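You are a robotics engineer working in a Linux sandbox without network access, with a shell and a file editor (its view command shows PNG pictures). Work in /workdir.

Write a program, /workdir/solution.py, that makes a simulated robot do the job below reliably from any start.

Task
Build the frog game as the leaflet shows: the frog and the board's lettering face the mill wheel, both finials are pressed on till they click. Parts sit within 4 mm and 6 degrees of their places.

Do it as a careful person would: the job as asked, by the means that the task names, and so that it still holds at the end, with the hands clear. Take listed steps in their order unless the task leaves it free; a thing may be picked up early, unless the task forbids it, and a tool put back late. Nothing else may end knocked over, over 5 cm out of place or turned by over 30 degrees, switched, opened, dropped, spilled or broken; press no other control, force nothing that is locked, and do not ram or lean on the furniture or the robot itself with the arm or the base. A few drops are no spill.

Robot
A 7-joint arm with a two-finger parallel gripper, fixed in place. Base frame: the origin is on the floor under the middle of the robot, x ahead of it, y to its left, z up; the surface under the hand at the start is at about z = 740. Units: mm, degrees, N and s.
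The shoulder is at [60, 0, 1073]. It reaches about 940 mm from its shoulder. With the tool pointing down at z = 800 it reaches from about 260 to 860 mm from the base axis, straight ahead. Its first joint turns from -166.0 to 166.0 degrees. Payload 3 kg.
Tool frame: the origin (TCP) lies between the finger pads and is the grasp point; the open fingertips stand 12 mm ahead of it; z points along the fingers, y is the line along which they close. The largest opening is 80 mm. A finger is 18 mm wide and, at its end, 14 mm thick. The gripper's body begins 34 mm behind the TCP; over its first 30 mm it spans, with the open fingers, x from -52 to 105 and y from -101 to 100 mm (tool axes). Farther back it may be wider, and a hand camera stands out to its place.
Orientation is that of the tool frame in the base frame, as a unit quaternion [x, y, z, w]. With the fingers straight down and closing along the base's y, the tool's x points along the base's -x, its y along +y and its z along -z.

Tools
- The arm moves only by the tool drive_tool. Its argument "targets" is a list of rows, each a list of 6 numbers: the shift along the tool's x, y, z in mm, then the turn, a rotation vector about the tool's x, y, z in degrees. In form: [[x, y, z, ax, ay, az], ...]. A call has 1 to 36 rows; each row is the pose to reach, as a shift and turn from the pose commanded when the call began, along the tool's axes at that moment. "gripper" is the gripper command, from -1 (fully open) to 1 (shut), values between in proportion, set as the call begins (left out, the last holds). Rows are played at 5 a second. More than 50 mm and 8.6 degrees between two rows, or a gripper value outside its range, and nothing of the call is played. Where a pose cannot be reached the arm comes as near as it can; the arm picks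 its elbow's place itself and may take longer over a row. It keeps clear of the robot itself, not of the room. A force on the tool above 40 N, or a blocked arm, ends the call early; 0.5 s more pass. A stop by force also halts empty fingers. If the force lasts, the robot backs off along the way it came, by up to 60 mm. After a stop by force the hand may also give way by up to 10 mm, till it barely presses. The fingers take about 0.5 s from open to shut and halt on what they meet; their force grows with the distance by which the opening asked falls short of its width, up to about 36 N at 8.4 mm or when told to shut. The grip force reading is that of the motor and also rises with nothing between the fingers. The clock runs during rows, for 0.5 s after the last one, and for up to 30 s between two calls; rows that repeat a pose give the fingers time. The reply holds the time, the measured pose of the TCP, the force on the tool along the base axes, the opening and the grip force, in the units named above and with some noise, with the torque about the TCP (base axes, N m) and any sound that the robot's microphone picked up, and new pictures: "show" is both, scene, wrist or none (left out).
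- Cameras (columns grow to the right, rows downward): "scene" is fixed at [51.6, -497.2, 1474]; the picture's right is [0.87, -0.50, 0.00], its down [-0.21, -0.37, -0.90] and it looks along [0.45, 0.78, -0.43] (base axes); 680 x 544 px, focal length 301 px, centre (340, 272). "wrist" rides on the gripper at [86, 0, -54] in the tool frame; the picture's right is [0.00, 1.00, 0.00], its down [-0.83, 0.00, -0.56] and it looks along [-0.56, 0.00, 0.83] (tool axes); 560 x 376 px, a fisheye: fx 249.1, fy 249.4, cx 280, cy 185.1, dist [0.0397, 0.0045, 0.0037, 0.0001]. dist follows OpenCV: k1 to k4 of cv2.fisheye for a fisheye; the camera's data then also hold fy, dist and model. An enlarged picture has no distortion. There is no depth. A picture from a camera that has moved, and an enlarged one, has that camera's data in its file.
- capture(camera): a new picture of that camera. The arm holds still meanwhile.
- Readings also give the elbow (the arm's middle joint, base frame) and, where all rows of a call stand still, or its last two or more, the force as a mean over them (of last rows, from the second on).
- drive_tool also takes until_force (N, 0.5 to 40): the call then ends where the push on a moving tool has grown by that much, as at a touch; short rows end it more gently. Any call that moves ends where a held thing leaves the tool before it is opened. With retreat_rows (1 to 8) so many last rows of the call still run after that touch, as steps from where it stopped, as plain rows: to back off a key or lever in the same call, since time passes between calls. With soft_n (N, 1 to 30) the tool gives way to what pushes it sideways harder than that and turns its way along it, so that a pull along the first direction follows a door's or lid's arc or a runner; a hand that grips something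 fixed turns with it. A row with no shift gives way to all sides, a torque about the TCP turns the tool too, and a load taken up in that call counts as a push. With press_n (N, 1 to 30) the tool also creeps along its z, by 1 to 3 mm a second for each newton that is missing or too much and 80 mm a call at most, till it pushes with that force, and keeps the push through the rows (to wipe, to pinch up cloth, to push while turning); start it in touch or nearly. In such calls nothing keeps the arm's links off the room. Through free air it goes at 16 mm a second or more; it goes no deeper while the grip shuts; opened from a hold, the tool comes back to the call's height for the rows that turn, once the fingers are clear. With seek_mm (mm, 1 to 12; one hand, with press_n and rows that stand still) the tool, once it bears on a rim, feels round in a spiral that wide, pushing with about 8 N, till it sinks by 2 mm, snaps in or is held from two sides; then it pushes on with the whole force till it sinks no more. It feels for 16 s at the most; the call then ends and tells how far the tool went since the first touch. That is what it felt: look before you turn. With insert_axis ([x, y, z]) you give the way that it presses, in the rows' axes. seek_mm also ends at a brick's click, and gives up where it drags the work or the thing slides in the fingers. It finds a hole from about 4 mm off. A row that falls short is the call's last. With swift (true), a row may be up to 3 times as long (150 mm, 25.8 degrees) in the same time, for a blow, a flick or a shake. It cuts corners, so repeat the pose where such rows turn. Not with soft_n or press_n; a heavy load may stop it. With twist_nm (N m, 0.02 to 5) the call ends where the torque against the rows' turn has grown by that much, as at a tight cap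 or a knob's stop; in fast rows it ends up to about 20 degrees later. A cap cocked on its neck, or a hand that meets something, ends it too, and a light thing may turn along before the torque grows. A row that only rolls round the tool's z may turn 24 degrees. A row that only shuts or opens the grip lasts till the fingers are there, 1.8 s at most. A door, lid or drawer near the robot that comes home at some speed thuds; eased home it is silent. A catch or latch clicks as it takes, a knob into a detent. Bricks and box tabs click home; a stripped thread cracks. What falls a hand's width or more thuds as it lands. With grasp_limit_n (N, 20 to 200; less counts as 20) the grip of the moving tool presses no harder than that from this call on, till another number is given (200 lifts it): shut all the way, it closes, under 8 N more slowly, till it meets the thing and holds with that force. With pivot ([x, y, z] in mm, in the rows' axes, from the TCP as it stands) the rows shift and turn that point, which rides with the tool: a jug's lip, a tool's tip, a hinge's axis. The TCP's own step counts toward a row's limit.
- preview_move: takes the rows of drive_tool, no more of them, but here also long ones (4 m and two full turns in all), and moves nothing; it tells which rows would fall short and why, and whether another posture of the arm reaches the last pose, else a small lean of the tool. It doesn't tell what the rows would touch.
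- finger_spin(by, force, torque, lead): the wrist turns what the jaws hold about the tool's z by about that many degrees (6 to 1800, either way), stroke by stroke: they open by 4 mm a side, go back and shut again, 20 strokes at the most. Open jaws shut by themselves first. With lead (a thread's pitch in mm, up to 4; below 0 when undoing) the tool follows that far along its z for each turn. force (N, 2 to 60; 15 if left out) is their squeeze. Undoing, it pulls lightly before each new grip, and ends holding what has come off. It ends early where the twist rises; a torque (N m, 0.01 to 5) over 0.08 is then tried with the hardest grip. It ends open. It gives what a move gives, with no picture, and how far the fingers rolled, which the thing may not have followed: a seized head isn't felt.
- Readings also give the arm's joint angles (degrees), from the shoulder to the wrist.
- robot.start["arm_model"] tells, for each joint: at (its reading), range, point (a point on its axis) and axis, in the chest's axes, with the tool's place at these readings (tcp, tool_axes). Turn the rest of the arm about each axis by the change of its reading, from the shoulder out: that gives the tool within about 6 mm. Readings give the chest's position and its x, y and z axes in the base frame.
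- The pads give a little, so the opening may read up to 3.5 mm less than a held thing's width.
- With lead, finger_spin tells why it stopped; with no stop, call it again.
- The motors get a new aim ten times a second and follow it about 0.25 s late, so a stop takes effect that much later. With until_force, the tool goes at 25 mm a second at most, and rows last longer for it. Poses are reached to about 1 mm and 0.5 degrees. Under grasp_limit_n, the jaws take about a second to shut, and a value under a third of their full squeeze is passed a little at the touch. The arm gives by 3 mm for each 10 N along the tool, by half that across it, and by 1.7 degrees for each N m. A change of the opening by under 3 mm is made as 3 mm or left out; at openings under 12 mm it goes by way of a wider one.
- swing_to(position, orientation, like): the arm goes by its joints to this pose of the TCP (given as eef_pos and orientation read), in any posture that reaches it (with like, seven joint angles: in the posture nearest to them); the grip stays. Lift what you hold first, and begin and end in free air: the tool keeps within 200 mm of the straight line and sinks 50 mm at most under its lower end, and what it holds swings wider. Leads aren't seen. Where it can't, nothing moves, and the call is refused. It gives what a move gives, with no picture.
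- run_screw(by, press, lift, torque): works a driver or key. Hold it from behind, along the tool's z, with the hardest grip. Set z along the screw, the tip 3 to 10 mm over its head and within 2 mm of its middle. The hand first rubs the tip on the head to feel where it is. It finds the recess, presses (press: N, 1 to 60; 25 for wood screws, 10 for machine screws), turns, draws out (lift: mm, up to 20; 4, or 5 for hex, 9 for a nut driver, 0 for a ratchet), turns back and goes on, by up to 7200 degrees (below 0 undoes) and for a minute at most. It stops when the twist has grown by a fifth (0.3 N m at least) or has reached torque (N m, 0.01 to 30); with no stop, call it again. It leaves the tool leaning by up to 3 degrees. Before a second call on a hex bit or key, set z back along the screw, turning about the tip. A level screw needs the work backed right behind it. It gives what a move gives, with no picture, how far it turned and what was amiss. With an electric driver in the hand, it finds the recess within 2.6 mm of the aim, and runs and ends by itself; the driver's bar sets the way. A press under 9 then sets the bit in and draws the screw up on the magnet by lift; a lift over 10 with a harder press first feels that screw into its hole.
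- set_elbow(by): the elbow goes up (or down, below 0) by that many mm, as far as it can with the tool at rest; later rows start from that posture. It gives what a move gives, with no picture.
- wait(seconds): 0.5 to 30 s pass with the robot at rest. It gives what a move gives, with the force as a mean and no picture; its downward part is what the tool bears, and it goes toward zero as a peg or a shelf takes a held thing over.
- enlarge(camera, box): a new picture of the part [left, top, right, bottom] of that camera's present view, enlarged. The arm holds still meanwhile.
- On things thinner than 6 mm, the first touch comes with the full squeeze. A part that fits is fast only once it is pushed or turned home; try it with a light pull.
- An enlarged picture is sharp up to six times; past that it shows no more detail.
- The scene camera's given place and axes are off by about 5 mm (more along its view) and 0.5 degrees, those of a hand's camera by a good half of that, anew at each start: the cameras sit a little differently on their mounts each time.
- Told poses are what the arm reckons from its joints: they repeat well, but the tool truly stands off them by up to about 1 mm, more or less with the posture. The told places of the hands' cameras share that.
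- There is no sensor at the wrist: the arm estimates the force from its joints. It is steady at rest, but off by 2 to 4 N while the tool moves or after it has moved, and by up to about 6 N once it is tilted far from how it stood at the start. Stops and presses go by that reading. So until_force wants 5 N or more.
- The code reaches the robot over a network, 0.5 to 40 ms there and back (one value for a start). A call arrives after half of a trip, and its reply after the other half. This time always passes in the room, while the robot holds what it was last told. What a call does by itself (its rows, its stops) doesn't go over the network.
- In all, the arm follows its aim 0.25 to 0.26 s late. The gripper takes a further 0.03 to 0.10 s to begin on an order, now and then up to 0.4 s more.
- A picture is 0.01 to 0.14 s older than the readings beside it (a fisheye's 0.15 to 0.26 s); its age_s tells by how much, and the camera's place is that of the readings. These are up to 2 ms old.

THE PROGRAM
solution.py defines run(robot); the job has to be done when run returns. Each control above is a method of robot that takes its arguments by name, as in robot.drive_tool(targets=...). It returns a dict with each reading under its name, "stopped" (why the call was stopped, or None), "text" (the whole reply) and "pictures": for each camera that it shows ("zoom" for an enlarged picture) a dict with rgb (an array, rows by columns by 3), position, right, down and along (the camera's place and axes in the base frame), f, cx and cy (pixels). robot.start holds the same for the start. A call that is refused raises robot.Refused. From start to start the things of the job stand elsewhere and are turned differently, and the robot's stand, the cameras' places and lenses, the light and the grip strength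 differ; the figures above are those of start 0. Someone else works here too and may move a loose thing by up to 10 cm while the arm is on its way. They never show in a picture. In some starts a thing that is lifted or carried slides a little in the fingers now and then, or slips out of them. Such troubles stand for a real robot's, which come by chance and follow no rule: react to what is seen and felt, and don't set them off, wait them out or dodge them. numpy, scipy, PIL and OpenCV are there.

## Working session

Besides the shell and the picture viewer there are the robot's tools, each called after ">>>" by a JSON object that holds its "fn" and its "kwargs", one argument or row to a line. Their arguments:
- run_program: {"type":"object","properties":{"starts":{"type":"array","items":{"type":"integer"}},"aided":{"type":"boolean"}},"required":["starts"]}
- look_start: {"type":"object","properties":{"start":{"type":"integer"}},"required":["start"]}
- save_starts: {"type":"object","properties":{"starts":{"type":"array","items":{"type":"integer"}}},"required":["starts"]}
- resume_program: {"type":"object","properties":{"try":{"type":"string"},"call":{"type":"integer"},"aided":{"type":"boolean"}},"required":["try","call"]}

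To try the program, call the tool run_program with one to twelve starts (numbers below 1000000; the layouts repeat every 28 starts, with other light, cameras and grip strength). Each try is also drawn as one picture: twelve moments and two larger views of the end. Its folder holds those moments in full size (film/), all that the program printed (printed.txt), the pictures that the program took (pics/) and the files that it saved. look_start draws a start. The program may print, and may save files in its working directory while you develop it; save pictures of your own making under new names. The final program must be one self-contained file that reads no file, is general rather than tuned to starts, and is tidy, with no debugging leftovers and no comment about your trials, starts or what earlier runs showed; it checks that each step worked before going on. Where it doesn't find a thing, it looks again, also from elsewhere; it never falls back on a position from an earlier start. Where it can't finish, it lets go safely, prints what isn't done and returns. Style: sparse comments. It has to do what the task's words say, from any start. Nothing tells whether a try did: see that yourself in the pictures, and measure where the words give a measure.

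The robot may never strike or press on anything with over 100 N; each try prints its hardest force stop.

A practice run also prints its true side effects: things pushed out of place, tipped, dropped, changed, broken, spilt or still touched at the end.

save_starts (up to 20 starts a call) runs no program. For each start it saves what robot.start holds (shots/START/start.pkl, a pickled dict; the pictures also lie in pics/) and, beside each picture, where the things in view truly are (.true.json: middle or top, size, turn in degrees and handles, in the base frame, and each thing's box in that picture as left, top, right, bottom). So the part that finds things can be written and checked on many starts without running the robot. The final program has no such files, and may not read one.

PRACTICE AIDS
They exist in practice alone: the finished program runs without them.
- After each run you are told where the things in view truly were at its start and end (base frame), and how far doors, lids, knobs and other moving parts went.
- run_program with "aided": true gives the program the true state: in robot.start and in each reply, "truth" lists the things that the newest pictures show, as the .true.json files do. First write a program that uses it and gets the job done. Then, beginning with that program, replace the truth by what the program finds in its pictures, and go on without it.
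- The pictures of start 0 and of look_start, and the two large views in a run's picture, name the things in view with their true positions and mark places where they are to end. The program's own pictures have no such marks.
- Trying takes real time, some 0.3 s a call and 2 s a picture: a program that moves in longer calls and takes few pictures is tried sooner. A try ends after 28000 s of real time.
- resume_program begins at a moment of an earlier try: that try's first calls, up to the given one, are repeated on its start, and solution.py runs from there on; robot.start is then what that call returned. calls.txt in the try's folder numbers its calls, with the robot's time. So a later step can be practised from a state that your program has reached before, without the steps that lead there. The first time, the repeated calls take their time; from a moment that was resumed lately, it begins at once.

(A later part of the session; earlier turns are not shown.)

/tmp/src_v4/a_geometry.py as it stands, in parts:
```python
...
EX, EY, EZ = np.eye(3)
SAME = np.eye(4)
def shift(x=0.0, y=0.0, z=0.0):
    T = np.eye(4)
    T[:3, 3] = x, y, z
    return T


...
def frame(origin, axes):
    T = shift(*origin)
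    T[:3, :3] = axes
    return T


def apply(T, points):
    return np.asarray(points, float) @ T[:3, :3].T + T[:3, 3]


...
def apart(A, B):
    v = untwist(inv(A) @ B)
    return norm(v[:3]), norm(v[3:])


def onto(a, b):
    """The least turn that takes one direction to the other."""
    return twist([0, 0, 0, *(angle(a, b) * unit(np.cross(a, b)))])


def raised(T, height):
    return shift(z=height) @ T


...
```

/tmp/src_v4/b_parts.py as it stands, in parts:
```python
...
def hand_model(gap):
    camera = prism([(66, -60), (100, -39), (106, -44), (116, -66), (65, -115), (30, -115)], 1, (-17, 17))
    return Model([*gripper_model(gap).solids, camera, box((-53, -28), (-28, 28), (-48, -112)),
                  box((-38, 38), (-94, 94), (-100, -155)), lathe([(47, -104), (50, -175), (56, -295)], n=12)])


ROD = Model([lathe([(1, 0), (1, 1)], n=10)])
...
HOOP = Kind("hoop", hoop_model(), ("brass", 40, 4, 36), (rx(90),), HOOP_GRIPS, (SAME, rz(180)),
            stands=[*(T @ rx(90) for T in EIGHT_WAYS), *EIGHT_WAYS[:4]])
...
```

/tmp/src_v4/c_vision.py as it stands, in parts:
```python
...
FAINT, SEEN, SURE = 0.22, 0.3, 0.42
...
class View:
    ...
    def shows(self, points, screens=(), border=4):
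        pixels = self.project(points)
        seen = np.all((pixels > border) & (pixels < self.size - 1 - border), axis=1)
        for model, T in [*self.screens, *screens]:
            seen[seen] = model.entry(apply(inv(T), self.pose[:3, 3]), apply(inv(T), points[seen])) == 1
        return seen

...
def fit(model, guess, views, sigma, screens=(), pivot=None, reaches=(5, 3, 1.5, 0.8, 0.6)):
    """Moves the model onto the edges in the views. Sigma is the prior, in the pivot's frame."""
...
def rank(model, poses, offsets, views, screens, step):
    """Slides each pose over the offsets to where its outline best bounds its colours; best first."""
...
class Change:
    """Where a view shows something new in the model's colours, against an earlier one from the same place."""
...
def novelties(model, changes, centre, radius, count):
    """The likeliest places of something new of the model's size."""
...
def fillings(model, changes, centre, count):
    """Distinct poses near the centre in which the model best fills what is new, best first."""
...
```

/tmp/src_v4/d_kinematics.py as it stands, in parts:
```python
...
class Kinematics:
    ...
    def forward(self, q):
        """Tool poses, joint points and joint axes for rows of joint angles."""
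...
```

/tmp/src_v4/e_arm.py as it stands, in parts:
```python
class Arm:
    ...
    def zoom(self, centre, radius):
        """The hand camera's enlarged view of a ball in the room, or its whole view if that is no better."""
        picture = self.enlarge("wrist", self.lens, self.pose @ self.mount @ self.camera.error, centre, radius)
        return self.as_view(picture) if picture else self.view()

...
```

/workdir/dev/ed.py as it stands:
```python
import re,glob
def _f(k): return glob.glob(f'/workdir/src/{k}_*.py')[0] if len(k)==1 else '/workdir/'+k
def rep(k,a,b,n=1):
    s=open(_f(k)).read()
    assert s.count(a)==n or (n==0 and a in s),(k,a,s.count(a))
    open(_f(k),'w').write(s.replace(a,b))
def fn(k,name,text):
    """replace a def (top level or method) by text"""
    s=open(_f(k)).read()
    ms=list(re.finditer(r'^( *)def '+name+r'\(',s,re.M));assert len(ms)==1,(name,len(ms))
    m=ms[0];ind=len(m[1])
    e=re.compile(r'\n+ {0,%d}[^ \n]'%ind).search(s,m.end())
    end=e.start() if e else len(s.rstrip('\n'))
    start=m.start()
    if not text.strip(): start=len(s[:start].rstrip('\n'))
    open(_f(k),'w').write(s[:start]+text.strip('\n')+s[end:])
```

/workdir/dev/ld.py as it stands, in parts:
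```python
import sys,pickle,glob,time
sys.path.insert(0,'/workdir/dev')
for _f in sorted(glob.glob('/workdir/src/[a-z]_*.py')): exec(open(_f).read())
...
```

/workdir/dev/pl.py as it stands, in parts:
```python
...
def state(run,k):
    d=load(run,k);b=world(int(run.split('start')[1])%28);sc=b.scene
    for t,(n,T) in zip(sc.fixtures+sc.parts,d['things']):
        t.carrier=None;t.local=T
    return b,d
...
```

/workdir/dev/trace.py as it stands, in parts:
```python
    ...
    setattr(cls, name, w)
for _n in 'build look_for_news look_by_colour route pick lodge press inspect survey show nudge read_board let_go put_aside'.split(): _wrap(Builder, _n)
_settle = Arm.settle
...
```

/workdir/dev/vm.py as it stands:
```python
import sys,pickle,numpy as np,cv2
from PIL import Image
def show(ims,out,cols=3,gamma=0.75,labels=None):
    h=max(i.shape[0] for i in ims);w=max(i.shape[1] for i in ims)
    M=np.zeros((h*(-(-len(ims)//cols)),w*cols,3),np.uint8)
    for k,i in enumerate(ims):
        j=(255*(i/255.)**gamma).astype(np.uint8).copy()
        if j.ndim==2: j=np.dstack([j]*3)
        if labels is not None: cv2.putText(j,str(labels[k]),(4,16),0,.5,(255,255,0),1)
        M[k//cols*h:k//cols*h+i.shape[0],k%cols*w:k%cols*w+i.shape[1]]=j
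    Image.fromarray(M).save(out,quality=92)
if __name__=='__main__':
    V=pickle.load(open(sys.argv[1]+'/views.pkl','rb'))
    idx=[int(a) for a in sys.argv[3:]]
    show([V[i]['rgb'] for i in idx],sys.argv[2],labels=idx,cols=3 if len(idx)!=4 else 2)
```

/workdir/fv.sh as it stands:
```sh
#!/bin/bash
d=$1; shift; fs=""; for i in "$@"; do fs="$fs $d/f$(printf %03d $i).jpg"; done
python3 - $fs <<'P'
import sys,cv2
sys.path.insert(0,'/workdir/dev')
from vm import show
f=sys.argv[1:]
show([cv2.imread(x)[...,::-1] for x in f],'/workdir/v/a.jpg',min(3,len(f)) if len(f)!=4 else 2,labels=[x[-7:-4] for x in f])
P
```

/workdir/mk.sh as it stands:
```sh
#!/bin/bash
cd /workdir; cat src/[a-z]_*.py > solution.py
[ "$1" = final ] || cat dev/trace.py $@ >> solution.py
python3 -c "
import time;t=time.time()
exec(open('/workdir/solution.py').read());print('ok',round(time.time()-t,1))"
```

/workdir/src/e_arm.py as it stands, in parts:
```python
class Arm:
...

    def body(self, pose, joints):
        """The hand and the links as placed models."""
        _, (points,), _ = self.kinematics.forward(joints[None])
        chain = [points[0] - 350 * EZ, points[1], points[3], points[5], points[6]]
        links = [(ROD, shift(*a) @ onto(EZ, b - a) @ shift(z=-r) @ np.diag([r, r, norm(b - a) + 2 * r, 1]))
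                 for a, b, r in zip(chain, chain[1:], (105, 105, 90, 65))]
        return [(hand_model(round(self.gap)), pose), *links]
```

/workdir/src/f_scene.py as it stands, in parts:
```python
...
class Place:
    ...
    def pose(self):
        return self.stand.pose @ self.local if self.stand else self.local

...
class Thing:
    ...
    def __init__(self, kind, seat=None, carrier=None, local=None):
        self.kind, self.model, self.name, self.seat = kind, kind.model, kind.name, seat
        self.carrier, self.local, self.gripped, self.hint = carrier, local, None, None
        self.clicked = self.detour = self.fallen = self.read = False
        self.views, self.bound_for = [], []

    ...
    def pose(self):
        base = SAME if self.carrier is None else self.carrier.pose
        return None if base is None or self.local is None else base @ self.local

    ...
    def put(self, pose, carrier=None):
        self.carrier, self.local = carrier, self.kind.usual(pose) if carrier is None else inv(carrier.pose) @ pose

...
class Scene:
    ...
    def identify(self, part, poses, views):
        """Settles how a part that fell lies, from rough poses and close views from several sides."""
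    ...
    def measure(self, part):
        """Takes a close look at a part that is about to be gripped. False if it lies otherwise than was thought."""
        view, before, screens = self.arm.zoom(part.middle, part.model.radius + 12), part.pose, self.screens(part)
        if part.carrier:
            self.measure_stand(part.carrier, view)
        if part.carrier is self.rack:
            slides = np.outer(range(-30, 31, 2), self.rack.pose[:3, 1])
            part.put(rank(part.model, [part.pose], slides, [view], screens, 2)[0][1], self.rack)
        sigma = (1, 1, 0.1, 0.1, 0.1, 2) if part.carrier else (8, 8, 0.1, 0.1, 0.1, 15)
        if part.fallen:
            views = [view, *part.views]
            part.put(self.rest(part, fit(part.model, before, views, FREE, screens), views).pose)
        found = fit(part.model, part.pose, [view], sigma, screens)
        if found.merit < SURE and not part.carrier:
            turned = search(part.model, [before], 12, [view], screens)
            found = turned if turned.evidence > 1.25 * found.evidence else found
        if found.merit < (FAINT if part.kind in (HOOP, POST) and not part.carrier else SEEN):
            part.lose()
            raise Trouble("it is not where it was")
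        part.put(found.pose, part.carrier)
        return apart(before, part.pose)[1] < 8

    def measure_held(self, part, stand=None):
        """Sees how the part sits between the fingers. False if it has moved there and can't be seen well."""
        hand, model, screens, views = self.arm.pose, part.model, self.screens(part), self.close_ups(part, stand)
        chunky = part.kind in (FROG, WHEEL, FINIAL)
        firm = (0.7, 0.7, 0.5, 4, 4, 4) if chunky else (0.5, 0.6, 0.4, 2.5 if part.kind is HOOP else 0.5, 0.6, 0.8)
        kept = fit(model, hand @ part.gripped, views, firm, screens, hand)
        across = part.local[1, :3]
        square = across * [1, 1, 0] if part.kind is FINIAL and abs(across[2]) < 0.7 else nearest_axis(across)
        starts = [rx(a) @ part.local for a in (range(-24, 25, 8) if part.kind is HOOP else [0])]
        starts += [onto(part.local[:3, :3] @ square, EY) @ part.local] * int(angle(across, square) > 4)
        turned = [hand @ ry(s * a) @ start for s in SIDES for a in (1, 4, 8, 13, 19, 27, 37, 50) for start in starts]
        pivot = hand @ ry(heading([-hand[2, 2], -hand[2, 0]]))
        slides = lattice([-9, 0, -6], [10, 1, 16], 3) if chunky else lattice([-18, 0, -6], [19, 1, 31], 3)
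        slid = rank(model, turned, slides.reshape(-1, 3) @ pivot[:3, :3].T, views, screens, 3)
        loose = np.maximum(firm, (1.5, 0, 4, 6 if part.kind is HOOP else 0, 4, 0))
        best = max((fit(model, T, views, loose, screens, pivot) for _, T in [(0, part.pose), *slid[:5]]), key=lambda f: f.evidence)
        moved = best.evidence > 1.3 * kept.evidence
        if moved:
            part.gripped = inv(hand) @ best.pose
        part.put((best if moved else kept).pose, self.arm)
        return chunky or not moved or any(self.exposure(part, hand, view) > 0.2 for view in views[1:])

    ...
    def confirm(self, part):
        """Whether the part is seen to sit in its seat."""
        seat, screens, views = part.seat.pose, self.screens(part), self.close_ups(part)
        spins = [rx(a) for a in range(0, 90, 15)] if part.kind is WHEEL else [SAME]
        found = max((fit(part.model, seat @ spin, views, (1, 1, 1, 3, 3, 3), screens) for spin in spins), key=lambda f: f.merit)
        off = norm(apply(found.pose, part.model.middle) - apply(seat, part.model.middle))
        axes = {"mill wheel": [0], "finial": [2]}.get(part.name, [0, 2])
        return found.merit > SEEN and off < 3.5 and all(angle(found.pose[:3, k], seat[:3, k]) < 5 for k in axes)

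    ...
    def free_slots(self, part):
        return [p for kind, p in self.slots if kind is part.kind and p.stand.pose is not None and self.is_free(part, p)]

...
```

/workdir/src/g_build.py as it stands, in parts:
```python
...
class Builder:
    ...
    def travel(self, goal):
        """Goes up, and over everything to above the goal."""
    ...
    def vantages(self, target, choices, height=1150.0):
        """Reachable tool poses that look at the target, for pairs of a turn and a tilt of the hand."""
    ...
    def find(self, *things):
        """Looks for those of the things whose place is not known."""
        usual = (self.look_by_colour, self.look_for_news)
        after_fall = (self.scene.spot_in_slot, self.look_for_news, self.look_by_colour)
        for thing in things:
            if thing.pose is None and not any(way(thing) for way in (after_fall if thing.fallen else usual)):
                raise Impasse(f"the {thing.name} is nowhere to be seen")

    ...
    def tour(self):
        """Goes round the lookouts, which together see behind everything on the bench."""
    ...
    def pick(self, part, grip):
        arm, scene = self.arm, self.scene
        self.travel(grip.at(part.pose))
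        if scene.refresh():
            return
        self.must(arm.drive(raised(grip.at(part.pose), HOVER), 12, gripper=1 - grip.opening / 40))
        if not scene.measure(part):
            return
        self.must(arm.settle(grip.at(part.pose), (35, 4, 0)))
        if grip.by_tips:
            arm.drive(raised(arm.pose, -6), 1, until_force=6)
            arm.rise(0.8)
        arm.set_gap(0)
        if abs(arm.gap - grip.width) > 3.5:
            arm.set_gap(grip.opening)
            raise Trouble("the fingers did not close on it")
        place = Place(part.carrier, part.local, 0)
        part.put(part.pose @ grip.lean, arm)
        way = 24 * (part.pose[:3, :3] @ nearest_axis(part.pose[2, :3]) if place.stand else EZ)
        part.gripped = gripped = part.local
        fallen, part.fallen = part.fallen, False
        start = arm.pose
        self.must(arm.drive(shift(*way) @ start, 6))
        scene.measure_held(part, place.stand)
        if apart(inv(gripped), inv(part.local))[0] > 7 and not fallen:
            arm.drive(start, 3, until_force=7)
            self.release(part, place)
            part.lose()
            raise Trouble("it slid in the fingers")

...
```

```bash
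cd /workdir && grep -B3 -A3 UNCONF runs/030_start74/log.txt | grep "FIT\|^[A-Z]" | cut -c1-170; grep -h -B1 "^SLID" runs/030_start7[1-9]/log.txt | grep -v "^--" | paste - - | sed 's/measure_held//; s/q=[0-9.]*\///' | cut -c1-190
```

```text
  FIT104 confirm frog q=0.70/0.38 n=499 [412. 542. 847.] -45/0 d [ 0.7  0.5 -0.4 -0.1 -0.3  0.5] tr [ 0.1 -0.9 -0. ] -45/0
  FIT105 confirm mill wheel q=0.84/0.62 n=253 [345. 476. 832.] -45/9 d [ 0.2  0.4  0.3  6.  -6.3 -0.1] tr [-0.3 -0.5  0.9] -46/9
  FIT106 confirm hoop q=0.58/0.30 n=284 [402. 419. 823.] -45/1 d [ 0.6 -0.6 -0.5 -0.5 -0.8 -0. ] tr [-0.9  0.3  0.3] -45/0
UNCONFIRMED
  FIT107 confirm hoop q=0.67/0.37 n=288 [289. 533. 823.] -46/1 d [-0.1 -0.2 -0.8  1.1  0.7 -0.4] tr [0.2 0.3 0.5] 135/0
  FIT108 confirm corner post q=0.94/0.50 n=190 [356. 673. 854.] -45/0 d [-0.4  0.6 -0.2 -0.7  0.   0.3] tr [-0.2 -1.1 -0.6] -135/0
  FIT109 confirm corner post q=0.88/0.51 n=177 [543. 485. 853.] -46/0 d [ 0.3  1.2 -0.2 -0.6 -0.4 -0.9] tr [-1.2 -0.8 -0.4] -136/0
  FIT115 measure_stand game table q=0.83/0.53 n=1208 [384. 515. 791.] -45/0 d [-0.4  0.6  0.2  0.   0.   0. ] tr [-0.7 -0.8 -0.3] -45/0
  FIT116 confirm hoop q=0.56/0.29 n=299 [402. 419. 823.] -46/1 d [ 0.2 -0.4  0.1  0.1 -0.9 -1. ] tr [-0.8 -0.5 -0.4] -45/0
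UNCONFIRMED
  FIT55  back board 0.49 n=281 [133. 769. 831.] 76/1 d [19.   0.4  0.2 -0.2  1.2  0.8] tr [ 1.4 10.2 -0.1] 77/0	SLID from 0.42 n=262 False
  FIT78  side board 0.72 n=234 [186. 768. 820.] -13/1 d [-0.2  0.  -2.5 -0.8  0.1 -0.2] tr [ 0.4  0.5 -1.9] -13/0	SLID from 0.54 n=240 False
  FIT53  hoop 0.55 n=220 [549. 118. 943.] -15/4 d [-0.9  0.5  1.  -0.  -2.8  0.4] tr [ 0.4 -1.1  0.7] -15/4	SLID from 0.30 n=236 True
  FIT67  corner post 0.61 n=191 [259. 637. 884.] -135/1 d [ 0.3 -0.7 14.   0.2 -1.  -0.2] tr [ 1.2 -1.   2.2] -136/0	SLID from 0.45 n=189 False
  FIT80  back board 0.76 n=350 [ 75. 700. 829.] 44/1 d [ 2.8 -0.7  0.1  0.5 -0.2 -0.2] tr [ 0.6 -1.   1.5] 44/0	SLID from 0.57 n=344 True
  FIT73  side board 0.79 n=219 [441. 692. 980.] 36/1 d [-0.1 -0.6 -2.8  0.8  0.2  0.1] tr [-1.2 -0.1 -1.6] 36/0	SLID from 0.61 n=226 True
  FIT76  finial 0.30 n=114 [397. 432. 782.] 47/89 d [ 6.1  0.8 -4.1 -0.9 50.   3. ] tr [-6.1  1.4 -4.1] -178/90	SLID from 0.19 n=94 True
  FIT79  finial 0.45 n=98 [389. 435. 779.] 36/89 d [ -2.4   1.2  -0.9  -4.  -37.1  13.1] tr [-2.5  0.1 -0.6] 130/90	SLID from 0.14 n=91 True
  FIT74  back board 0.74 n=276 [174. 726. 831.] 38/0 d [-6.8 -0.2  0.4  0.1  0.  -0.1] tr [ 0.2 -0.5 -0.1] 38/0	SLID from 0.56 n=297 False
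  FIT92  finial 0.58 n=138 [502. 214. 780.] -4/90 d [-1.1  0.6 -0.3 -3.4 -0.2  2.6] tr [-0.6 -0.2 -0.3] -90/90	SLID from 0.45 n=140 True
  FIT41  hoop 0.54 n=180 [261. 479. 868.] 17/1 d [-0.2  0.5  0.7  0.5 -0.5 -0.2] tr [ 0.5 -0.1  1.1] 17/0	SLID from 0.41 n=186 False
  FIT56  corner post 0.74 n=189 [420. 680. 899.] -73/0 d [ 1.5 -0.1 -1.9  0.1 -0.1  0. ] tr [ 1.3 -0.1 -0.4] -73/0	SLID from 0.56 n=191 False
  FIT78  side board 0.72 n=183 [178. 812. 817.] -71/1 d [ 1.3  0.7 -1.3 -0.9 -0.  -0.1] tr [1.9 0.4 0.4] -72/0	SLID from 0.44 n=190 False
  FIT53  back board 0.47 n=181 [211. 655. 830.] 18/4 d [18.1 -0.2  1.5 -0.1 -3.9  0.1] tr [-14.8  -4.5   1. ] 18/0	SLID from 0.37 n=185 False
  FIT58  back board 0.41 n=248 [197. 652. 831.] 18/0 d [-11.8  -0.4   1.1   0.2   2.7  -0.1] tr [ 0.3 -0.1  0.3] 18/0	SLID from 0.35 n=217 False
  FIT67  back board 0.65 n=294 [305. 500. 989.] 45/5 d [-18.4   0.    1.    0.3   4.8   0.4] tr [-0.   0.4 -0.3] 45/5	SLID from 0.33 n=289 True
  FIT77  side board 0.74 n=133 [212. 601. 798.] -72/3 d [-0.1 -0.4 18.7 -0.  -2.7 -0.1] tr [ 1.8  0.4 -4.3] -72/0	SLID from 0.40 n=134 False
  FIT88  side board 0.83 n=245 [451. 521. 980.] 46/3 d [-2.4  0.1 -1.7  0.5  2.5  0.3] tr [-0.4  0.3 -2.1] 46/2	SLID from 0.46 n=249 True
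  FIT39  hoop 0.56 n=150 [290. 456. 869.] -152/1 d [-0.7 -0.4  1.  -0.3 -1.   0.1] tr [-0.1  0.1  0.4] -152/0	SLID from 0.45 n=152 False
  FIT72  side board 0.81 n=232 [452. 603. 980.] 28/0 d [ 0.9  0.5 -2.7  0.2  0.1 -0.1] tr [-0.8  0.2 -2.1] 28/1	SLID from 0.57 n=238 True
  FIT75  finial 0.57 n=146 [475. 371. 777.] 126/89 d [  1.5  -1.2   2.6  14.5  -2.9 -11. ] tr [ 0.7 -1.2  1.9] 23/89	SLID from 0.24 n=155 True
  FIT74  side board 0.60 n=109 [156. 751. 824.] -78/4 d [ 4.1 -1.  -5.6  0.5 -4.4 -0.5] tr [-2.7 -0.4 -6.4] -79/0	SLID from 0.50 n=95 False
```

```bash
cd /workdir && ./fv.sh runs/030_start77 53 54 && grep "FIT5[3-7]" runs/030_start77/log.txt | cut -c1-170
```

```text
  FIT53 measure_held back board q=0.66/0.47 n=181 [211. 655. 830.] 18/4 d [18.1 -0.2  1.5 -0.1 -3.9  0.1] tr [-14.8  -4.5   1. ] 18/0
  FIT54 spot_in_slot back board q=0.71/0.55 n=292 [227. 662. 807.] 18/8 d [-0.1  0.1 -0.1  0.7 -0.5 -0. ] tr [-31.2 -10.   -0.4] 18/0
  FIT55 spot_in_slot back board q=0.80/0.64 n=272 [213. 657. 808.] -162/3 d [-0.3  0.   0.1  0.1 -0.3 -0.1] tr [-17.1  -5.5  -0.7] 18/0
  FIT56 measure_stand stand q=0.81/0.59 n=964 [229. 607. 803.] -72/0 d [ 0.3 -0.2 -0.2  0.  -0.  -0. ] tr 
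  FIT57 measure back board q=0.91/0.69 n=187 [205. 655. 807.] 18/3 d [ 0.1 -0.   0.   0.  -0.  -0. ] tr [-9.5 -2.7 -0.5] 18/0
```

View /workdir/v/a.jpg

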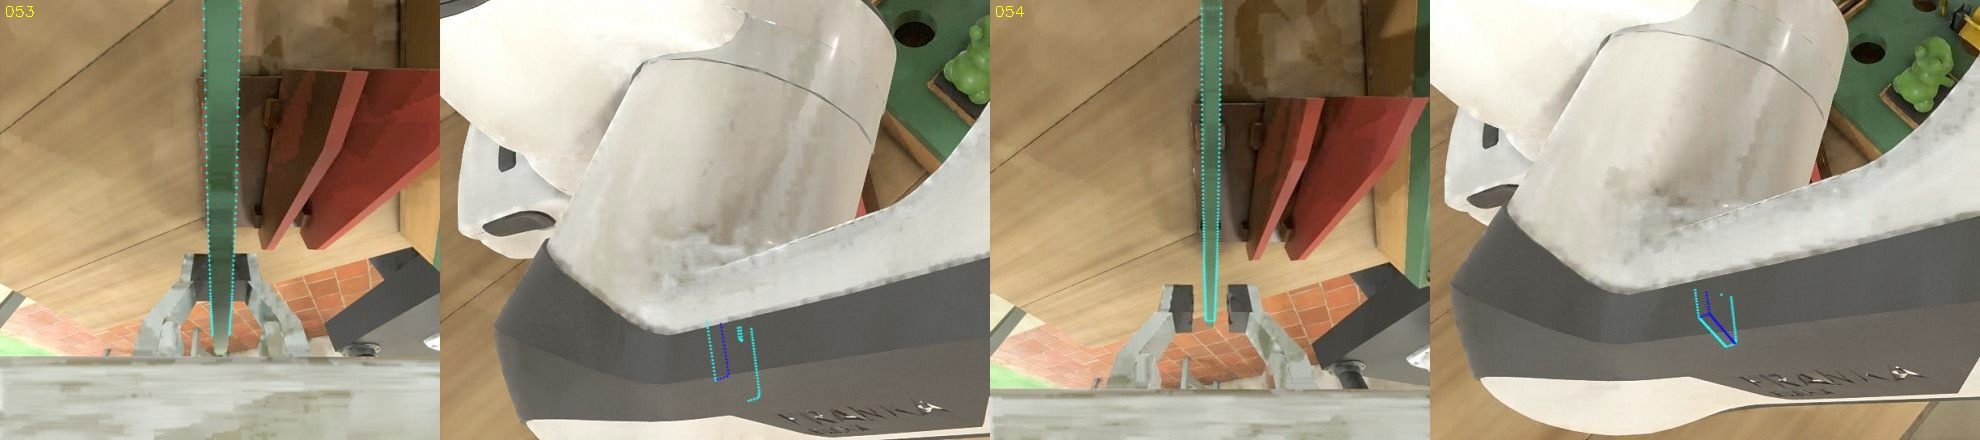

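```bash
cd /workdir && cat > /tmp/e.py <<'EOF'
import sys;sys.path.insert(0,'/workdir/dev')
from ed import *
rep('f','''        if part.carrier is self.rack:
            slides = np.outer(range(-30, 31, 2), self.rack.pose[:3, 1])
            part.put(rank(part.model, [part.pose], slides, [view], screens, 2)[0][1], self.rack)
''','')
fn('f','spot_in_slot','''
    def spot_in_slot(self, part, places, views):
        """Sees whether a part that fell stands in one of the places."""
        model, screens, fits = part.model, self.screens(part), []
        for place in places:
            slides = np.outer(range(-28, 29, 2) if place.stand is self.rack else [0], place.stand.pose[:3, 1])
            pivot = frame(raised(place.pose, 8)[:3, 3], place.stand.pose[:3, :3])
            leans = [SAME] if place is part.seat else [turn(a) for turn in (rx, ry) for a in range(-15, 16, 3)]
            poses = [pivot @ lean @ inv(pivot) @ place.pose @ turn for lean in leans for turn in part.kind.alike]
            T = rank(model, poses, slides, views, screens, 2)[0][1]
            fits.append(fit(model, T, views, (1, 1, 0.5, 2, 2, 1), screens, pivot))
        found, place = max(zip(fits, places), key=lambda pair: pair[0].evidence)
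        if found.merit > SEEN + 0.05 and found.count > 60:
            part.put(found.pose, place.stand)
            part.fallen = False
        return not part.fallen
''')
rep('g','self.scene.spot_in_slot, self.look_for_news','self.look_in_slots, self.look_for_news')
fn('g','look_for_news','''
    def look_around(self, target, radius):
        """Enlarged views of a ball in the room from up to three sides."""
        views = []
        for T in self.vantages(target, ((0, 5), (90, 5), (180, 15), (-90, 5), (180, 28), (0, 20), (45, 20), (-45, 20)))[:3]:
            self.travel(T)
            views.append(self.arm.zoom(target, radius))
        return views

    def look_in_slots(self, part):
        """Looks whether a part has dropped into its seat or a slot below."""
        scene, model = self.scene, part.model
        places = [p for p in [part.seat, *scene.free_slots(part)]
                  if p.stand.pose is not None and norm((apply(p.pose, model.middle) - part.hint)[:2]) < 40]
        views = places and self.look_around(apply(places[0].pose, model.middle), model.radius + 45)
        return views and scene.spot_in_slot(part, places, views)

    def look_for_news(self, part):
        """Looks for a part where the bench is no longer as it was."""
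        scene, model = self.scene, part.model
        if not self.album or part in scene.fixtures:
            return False
        changes = [Change(model, view, scene.screens(), *then) for view, then in zip(self.tour(), self.album)]
        for peak in novelties(model, changes, part.hint, 550, 3):
            poses = fillings(model, changes, peak, 120)
            views = self.look_around(apply(poses[0], model.middle), model.radius + 35)
            if views and scene.identify(part, poses, views):
                return True
        return False
''')
rep('f','return found.merit > SEEN and off < 3.5','return found.merit > (FAINT if part.kind is HOOP else SEEN) and off < 3.5')
rep('g','''        if apart(inv(gripped), inv(part.local))[0] > 7 and not fallen:
''','''        if apart(inv(gripped), inv(part.local))[0] > 7 and not fallen and part.regrips < 3:
            part.regrips += 1
''')
rep('f','self.views, self.bound_for = [], []','self.views, self.bound_for, self.regrips = [], [], 0')
EOF
python3 /tmp/e.py && ./mk.sh && cd dev && cat ld.py | head -30
```

```text
[0] ok 0.9
import sys,pickle,glob,time
sys.path.insert(0,'/workdir/dev')
for _f in sorted(glob.glob('/workdir/src/[a-z]_*.py')): exec(open(_f).read())
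from vm import show
np.set_printoptions(precision=2,suppress=True,linewidth=170)
KIND={k.name:k for k in (TABLE,RACK,HOLDER,LEAFLET,FROG,WHEEL,HOOP,POST,BACK,SIDE,FINIAL)}
def load(run,k):
    d=pickle.load(open(glob.glob(f'/workdir/runs/{run}/f{k:03d}.pkl')[0],'rb'))
    V=[]
    for v in d['views']:
        cam=Camera();cam.error=v.get('error',d['error']);S=v.get('screens',[d['T']])
        S=[(hand_model(round(d['gap'])),S[0])]+[(ROD,T) for T in S[1:]] if v.get('fixed') else [(gripper_model(round(d['gap'])),S[0])]
        V.append(View(dict(v,rgb=cv2.imdecode(v['rgb'],1)[...,::-1].copy()),cam,S))
    d['views']=V
    ref=d['guess'] if d['guess'] is not None else d['pose']
    d['screens']=[(KIND[n].model,T) for n,T in d['things'] if T is not None and not(n==d['name'] and min(apart(T,ref)[0],apart(T,d['pose'])[0])<20)]
    return d
def overlay(view,items,screens=(),s=1):
    im=cv2.resize(view.lens['rgb'],None,fx=s,fy=s,interpolation=cv2.INTER_CUBIC).copy()
    for m,T in items:
        i,o=visible_edges(m,T,view,screens)
        for u,oo in zip(view.project(apply(T,m.points[i])),o):
            u=(u+.5)*s-.5
            cv2.circle(im,(int(u[0]*16),int(u[1]*16)),10,(0,255,255) if oo else (0,0,255),-1,cv2.LINE_AA,4)
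    return im
```

```bash
cd /workdir/dev && cat > t1.py <<'EOF'
from pl import *
ims=[]
for run,k in (('030_start77',53),('030_start77',77),('030_start77',67),('030_start71',55),('030_start79',74),('030_start72',67),('030_start75',41),('030_start73',76)):
    b,d=state(run,k);v=d['views'][1];b.arm.gap=d['gap']
    im=v.lens['rgb'].copy();h,w=im.shape[:2]
    px=np.dstack(np.meshgrid(np.arange(0,w,4),np.arange(0,h,4)))
    rays=np.c_[(px.reshape(-1,2)-[v.lens['cx'],v.lens['cy']])/v.lens['f'],np.ones(px.size//2)]*1600
    m=(~v.shows(apply(v.pose,rays),border=-9)).reshape(px.shape[:2]).astype(np.uint8)
    m=cv2.resize(m,(w,h),interpolation=0)
    cv2.drawContours(im,cv2.findContours(m,1,1)[0],-1,(0,255,255),3)
    ims.append(cv2.resize(im,(375,300)))
cv2.imwrite('../v/a.jpg',np.vstack([np.hstack(ims[:4]),np.hstack(ims[4:])])[...,::-1])
EOF
python3 t1.py
```

```text
(no output)
```

View /workdir/v/a.jpg

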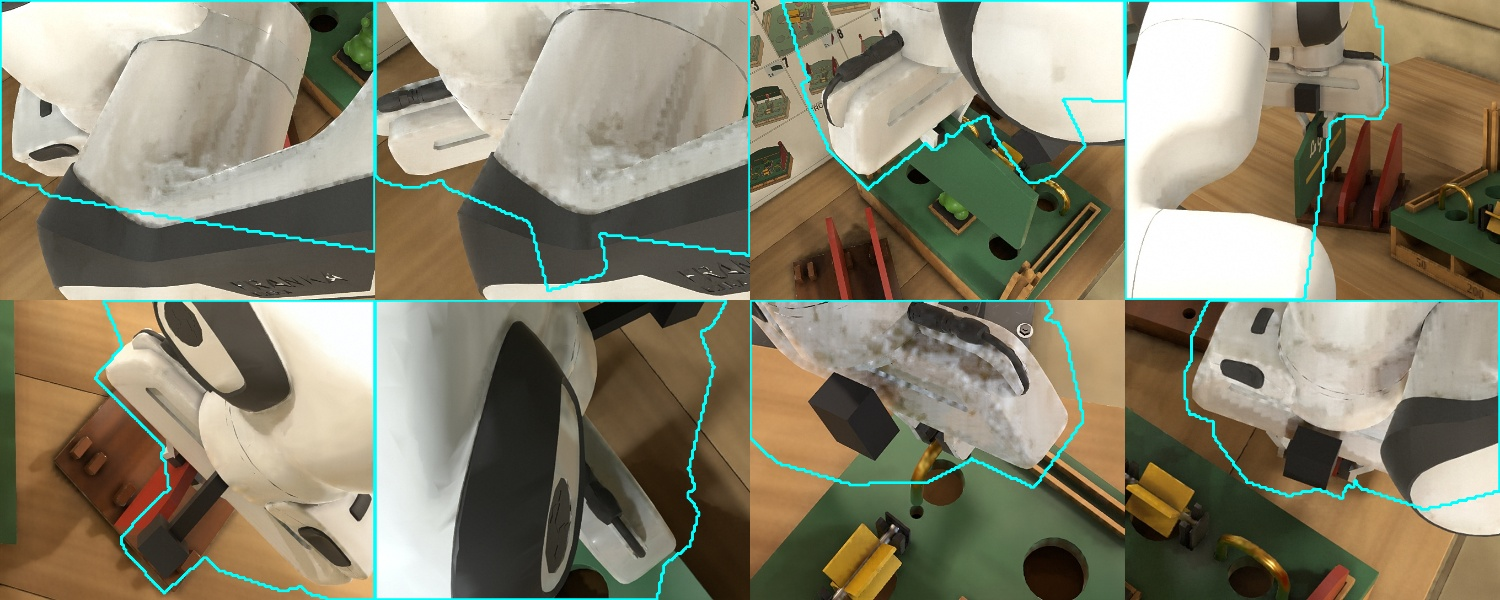

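```bash
cd /workdir && cat > /tmp/e.py <<'EOF'
import sys;sys.path.insert(0,'/workdir/dev')
from ed import *
fn('e','body','''
    def body(self, pose, joints):
        """The hand and the links as placed models."""
        _, (p,), (axes,) = self.kinematics.forward(joints[None])
        bulge = p[5] + 78 * axes[5]
        rods = [(p[1] - 700 * EZ, p[1], 85), (p[1], p[2], 72), (p[5] - 360 * axes[4], p[5], 68), (p[5], p[6], 62),
                (bulge - 200 * axes[4], bulge, 58), *((p[k] - 55 * axes[k], p[k] + 55 * axes[k], 72) for k in (1, 3))]
        links = [(ROD, shift(*a) @ onto(EZ, b - a) @ shift(z=-r) @ np.diag([r, r, norm(b - a) + 2 * r, 1])) for a, b, r in rods]
        return [(hand_model(round(self.gap)), pose), *links]
''')
rep('dev/t1.py',"b.arm.gap=d['gap']\n","b.arm.gap=d['gap'];v.screens=b.arm.body(d['T'],d['joints'])\n")
EOF
python3 /tmp/e.py; cd dev; python3 t1.py
```

```text
(no output)
```

View /workdir/v/a.jpg

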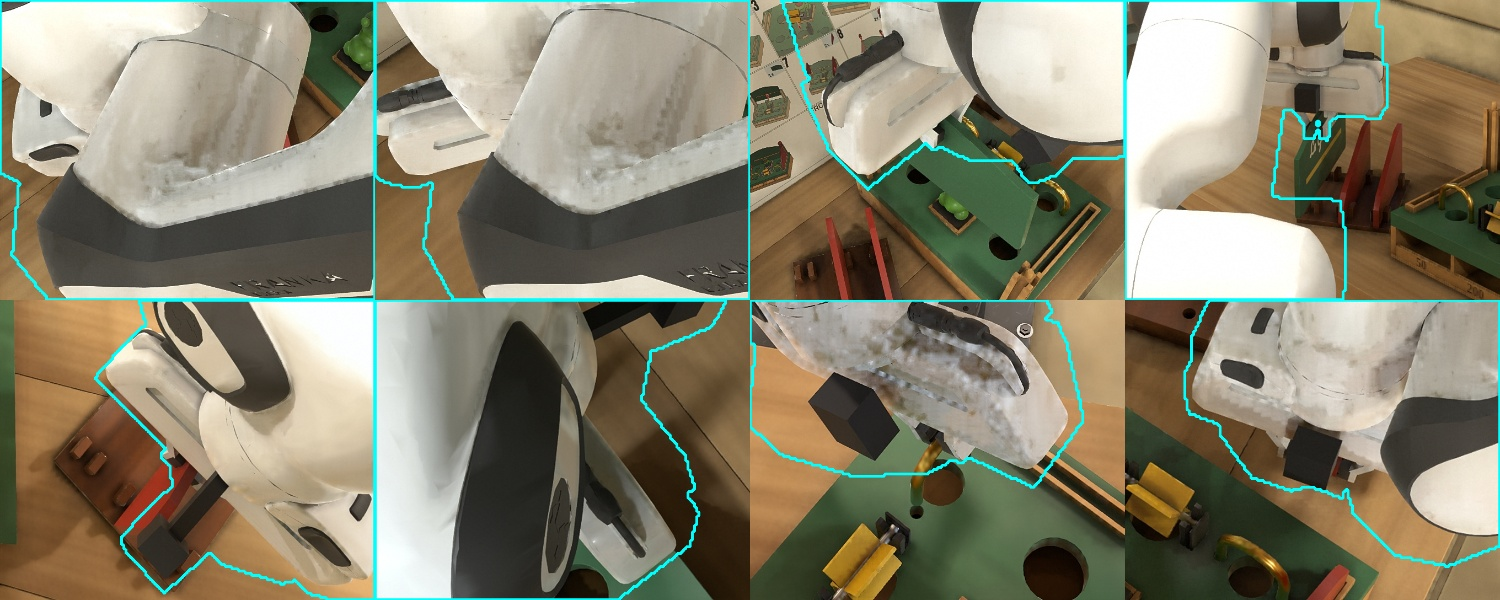

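```bash
cd /workdir && sed -i "s/'build look_for_news/'build look_in_slots look_for_news/" dev/trace.py && ./mk.sh && rm -rf runs/01* runs/02[0-2]*/pics runs/02[5-9]*/pics
```

```text
[0] ok 0.9
```

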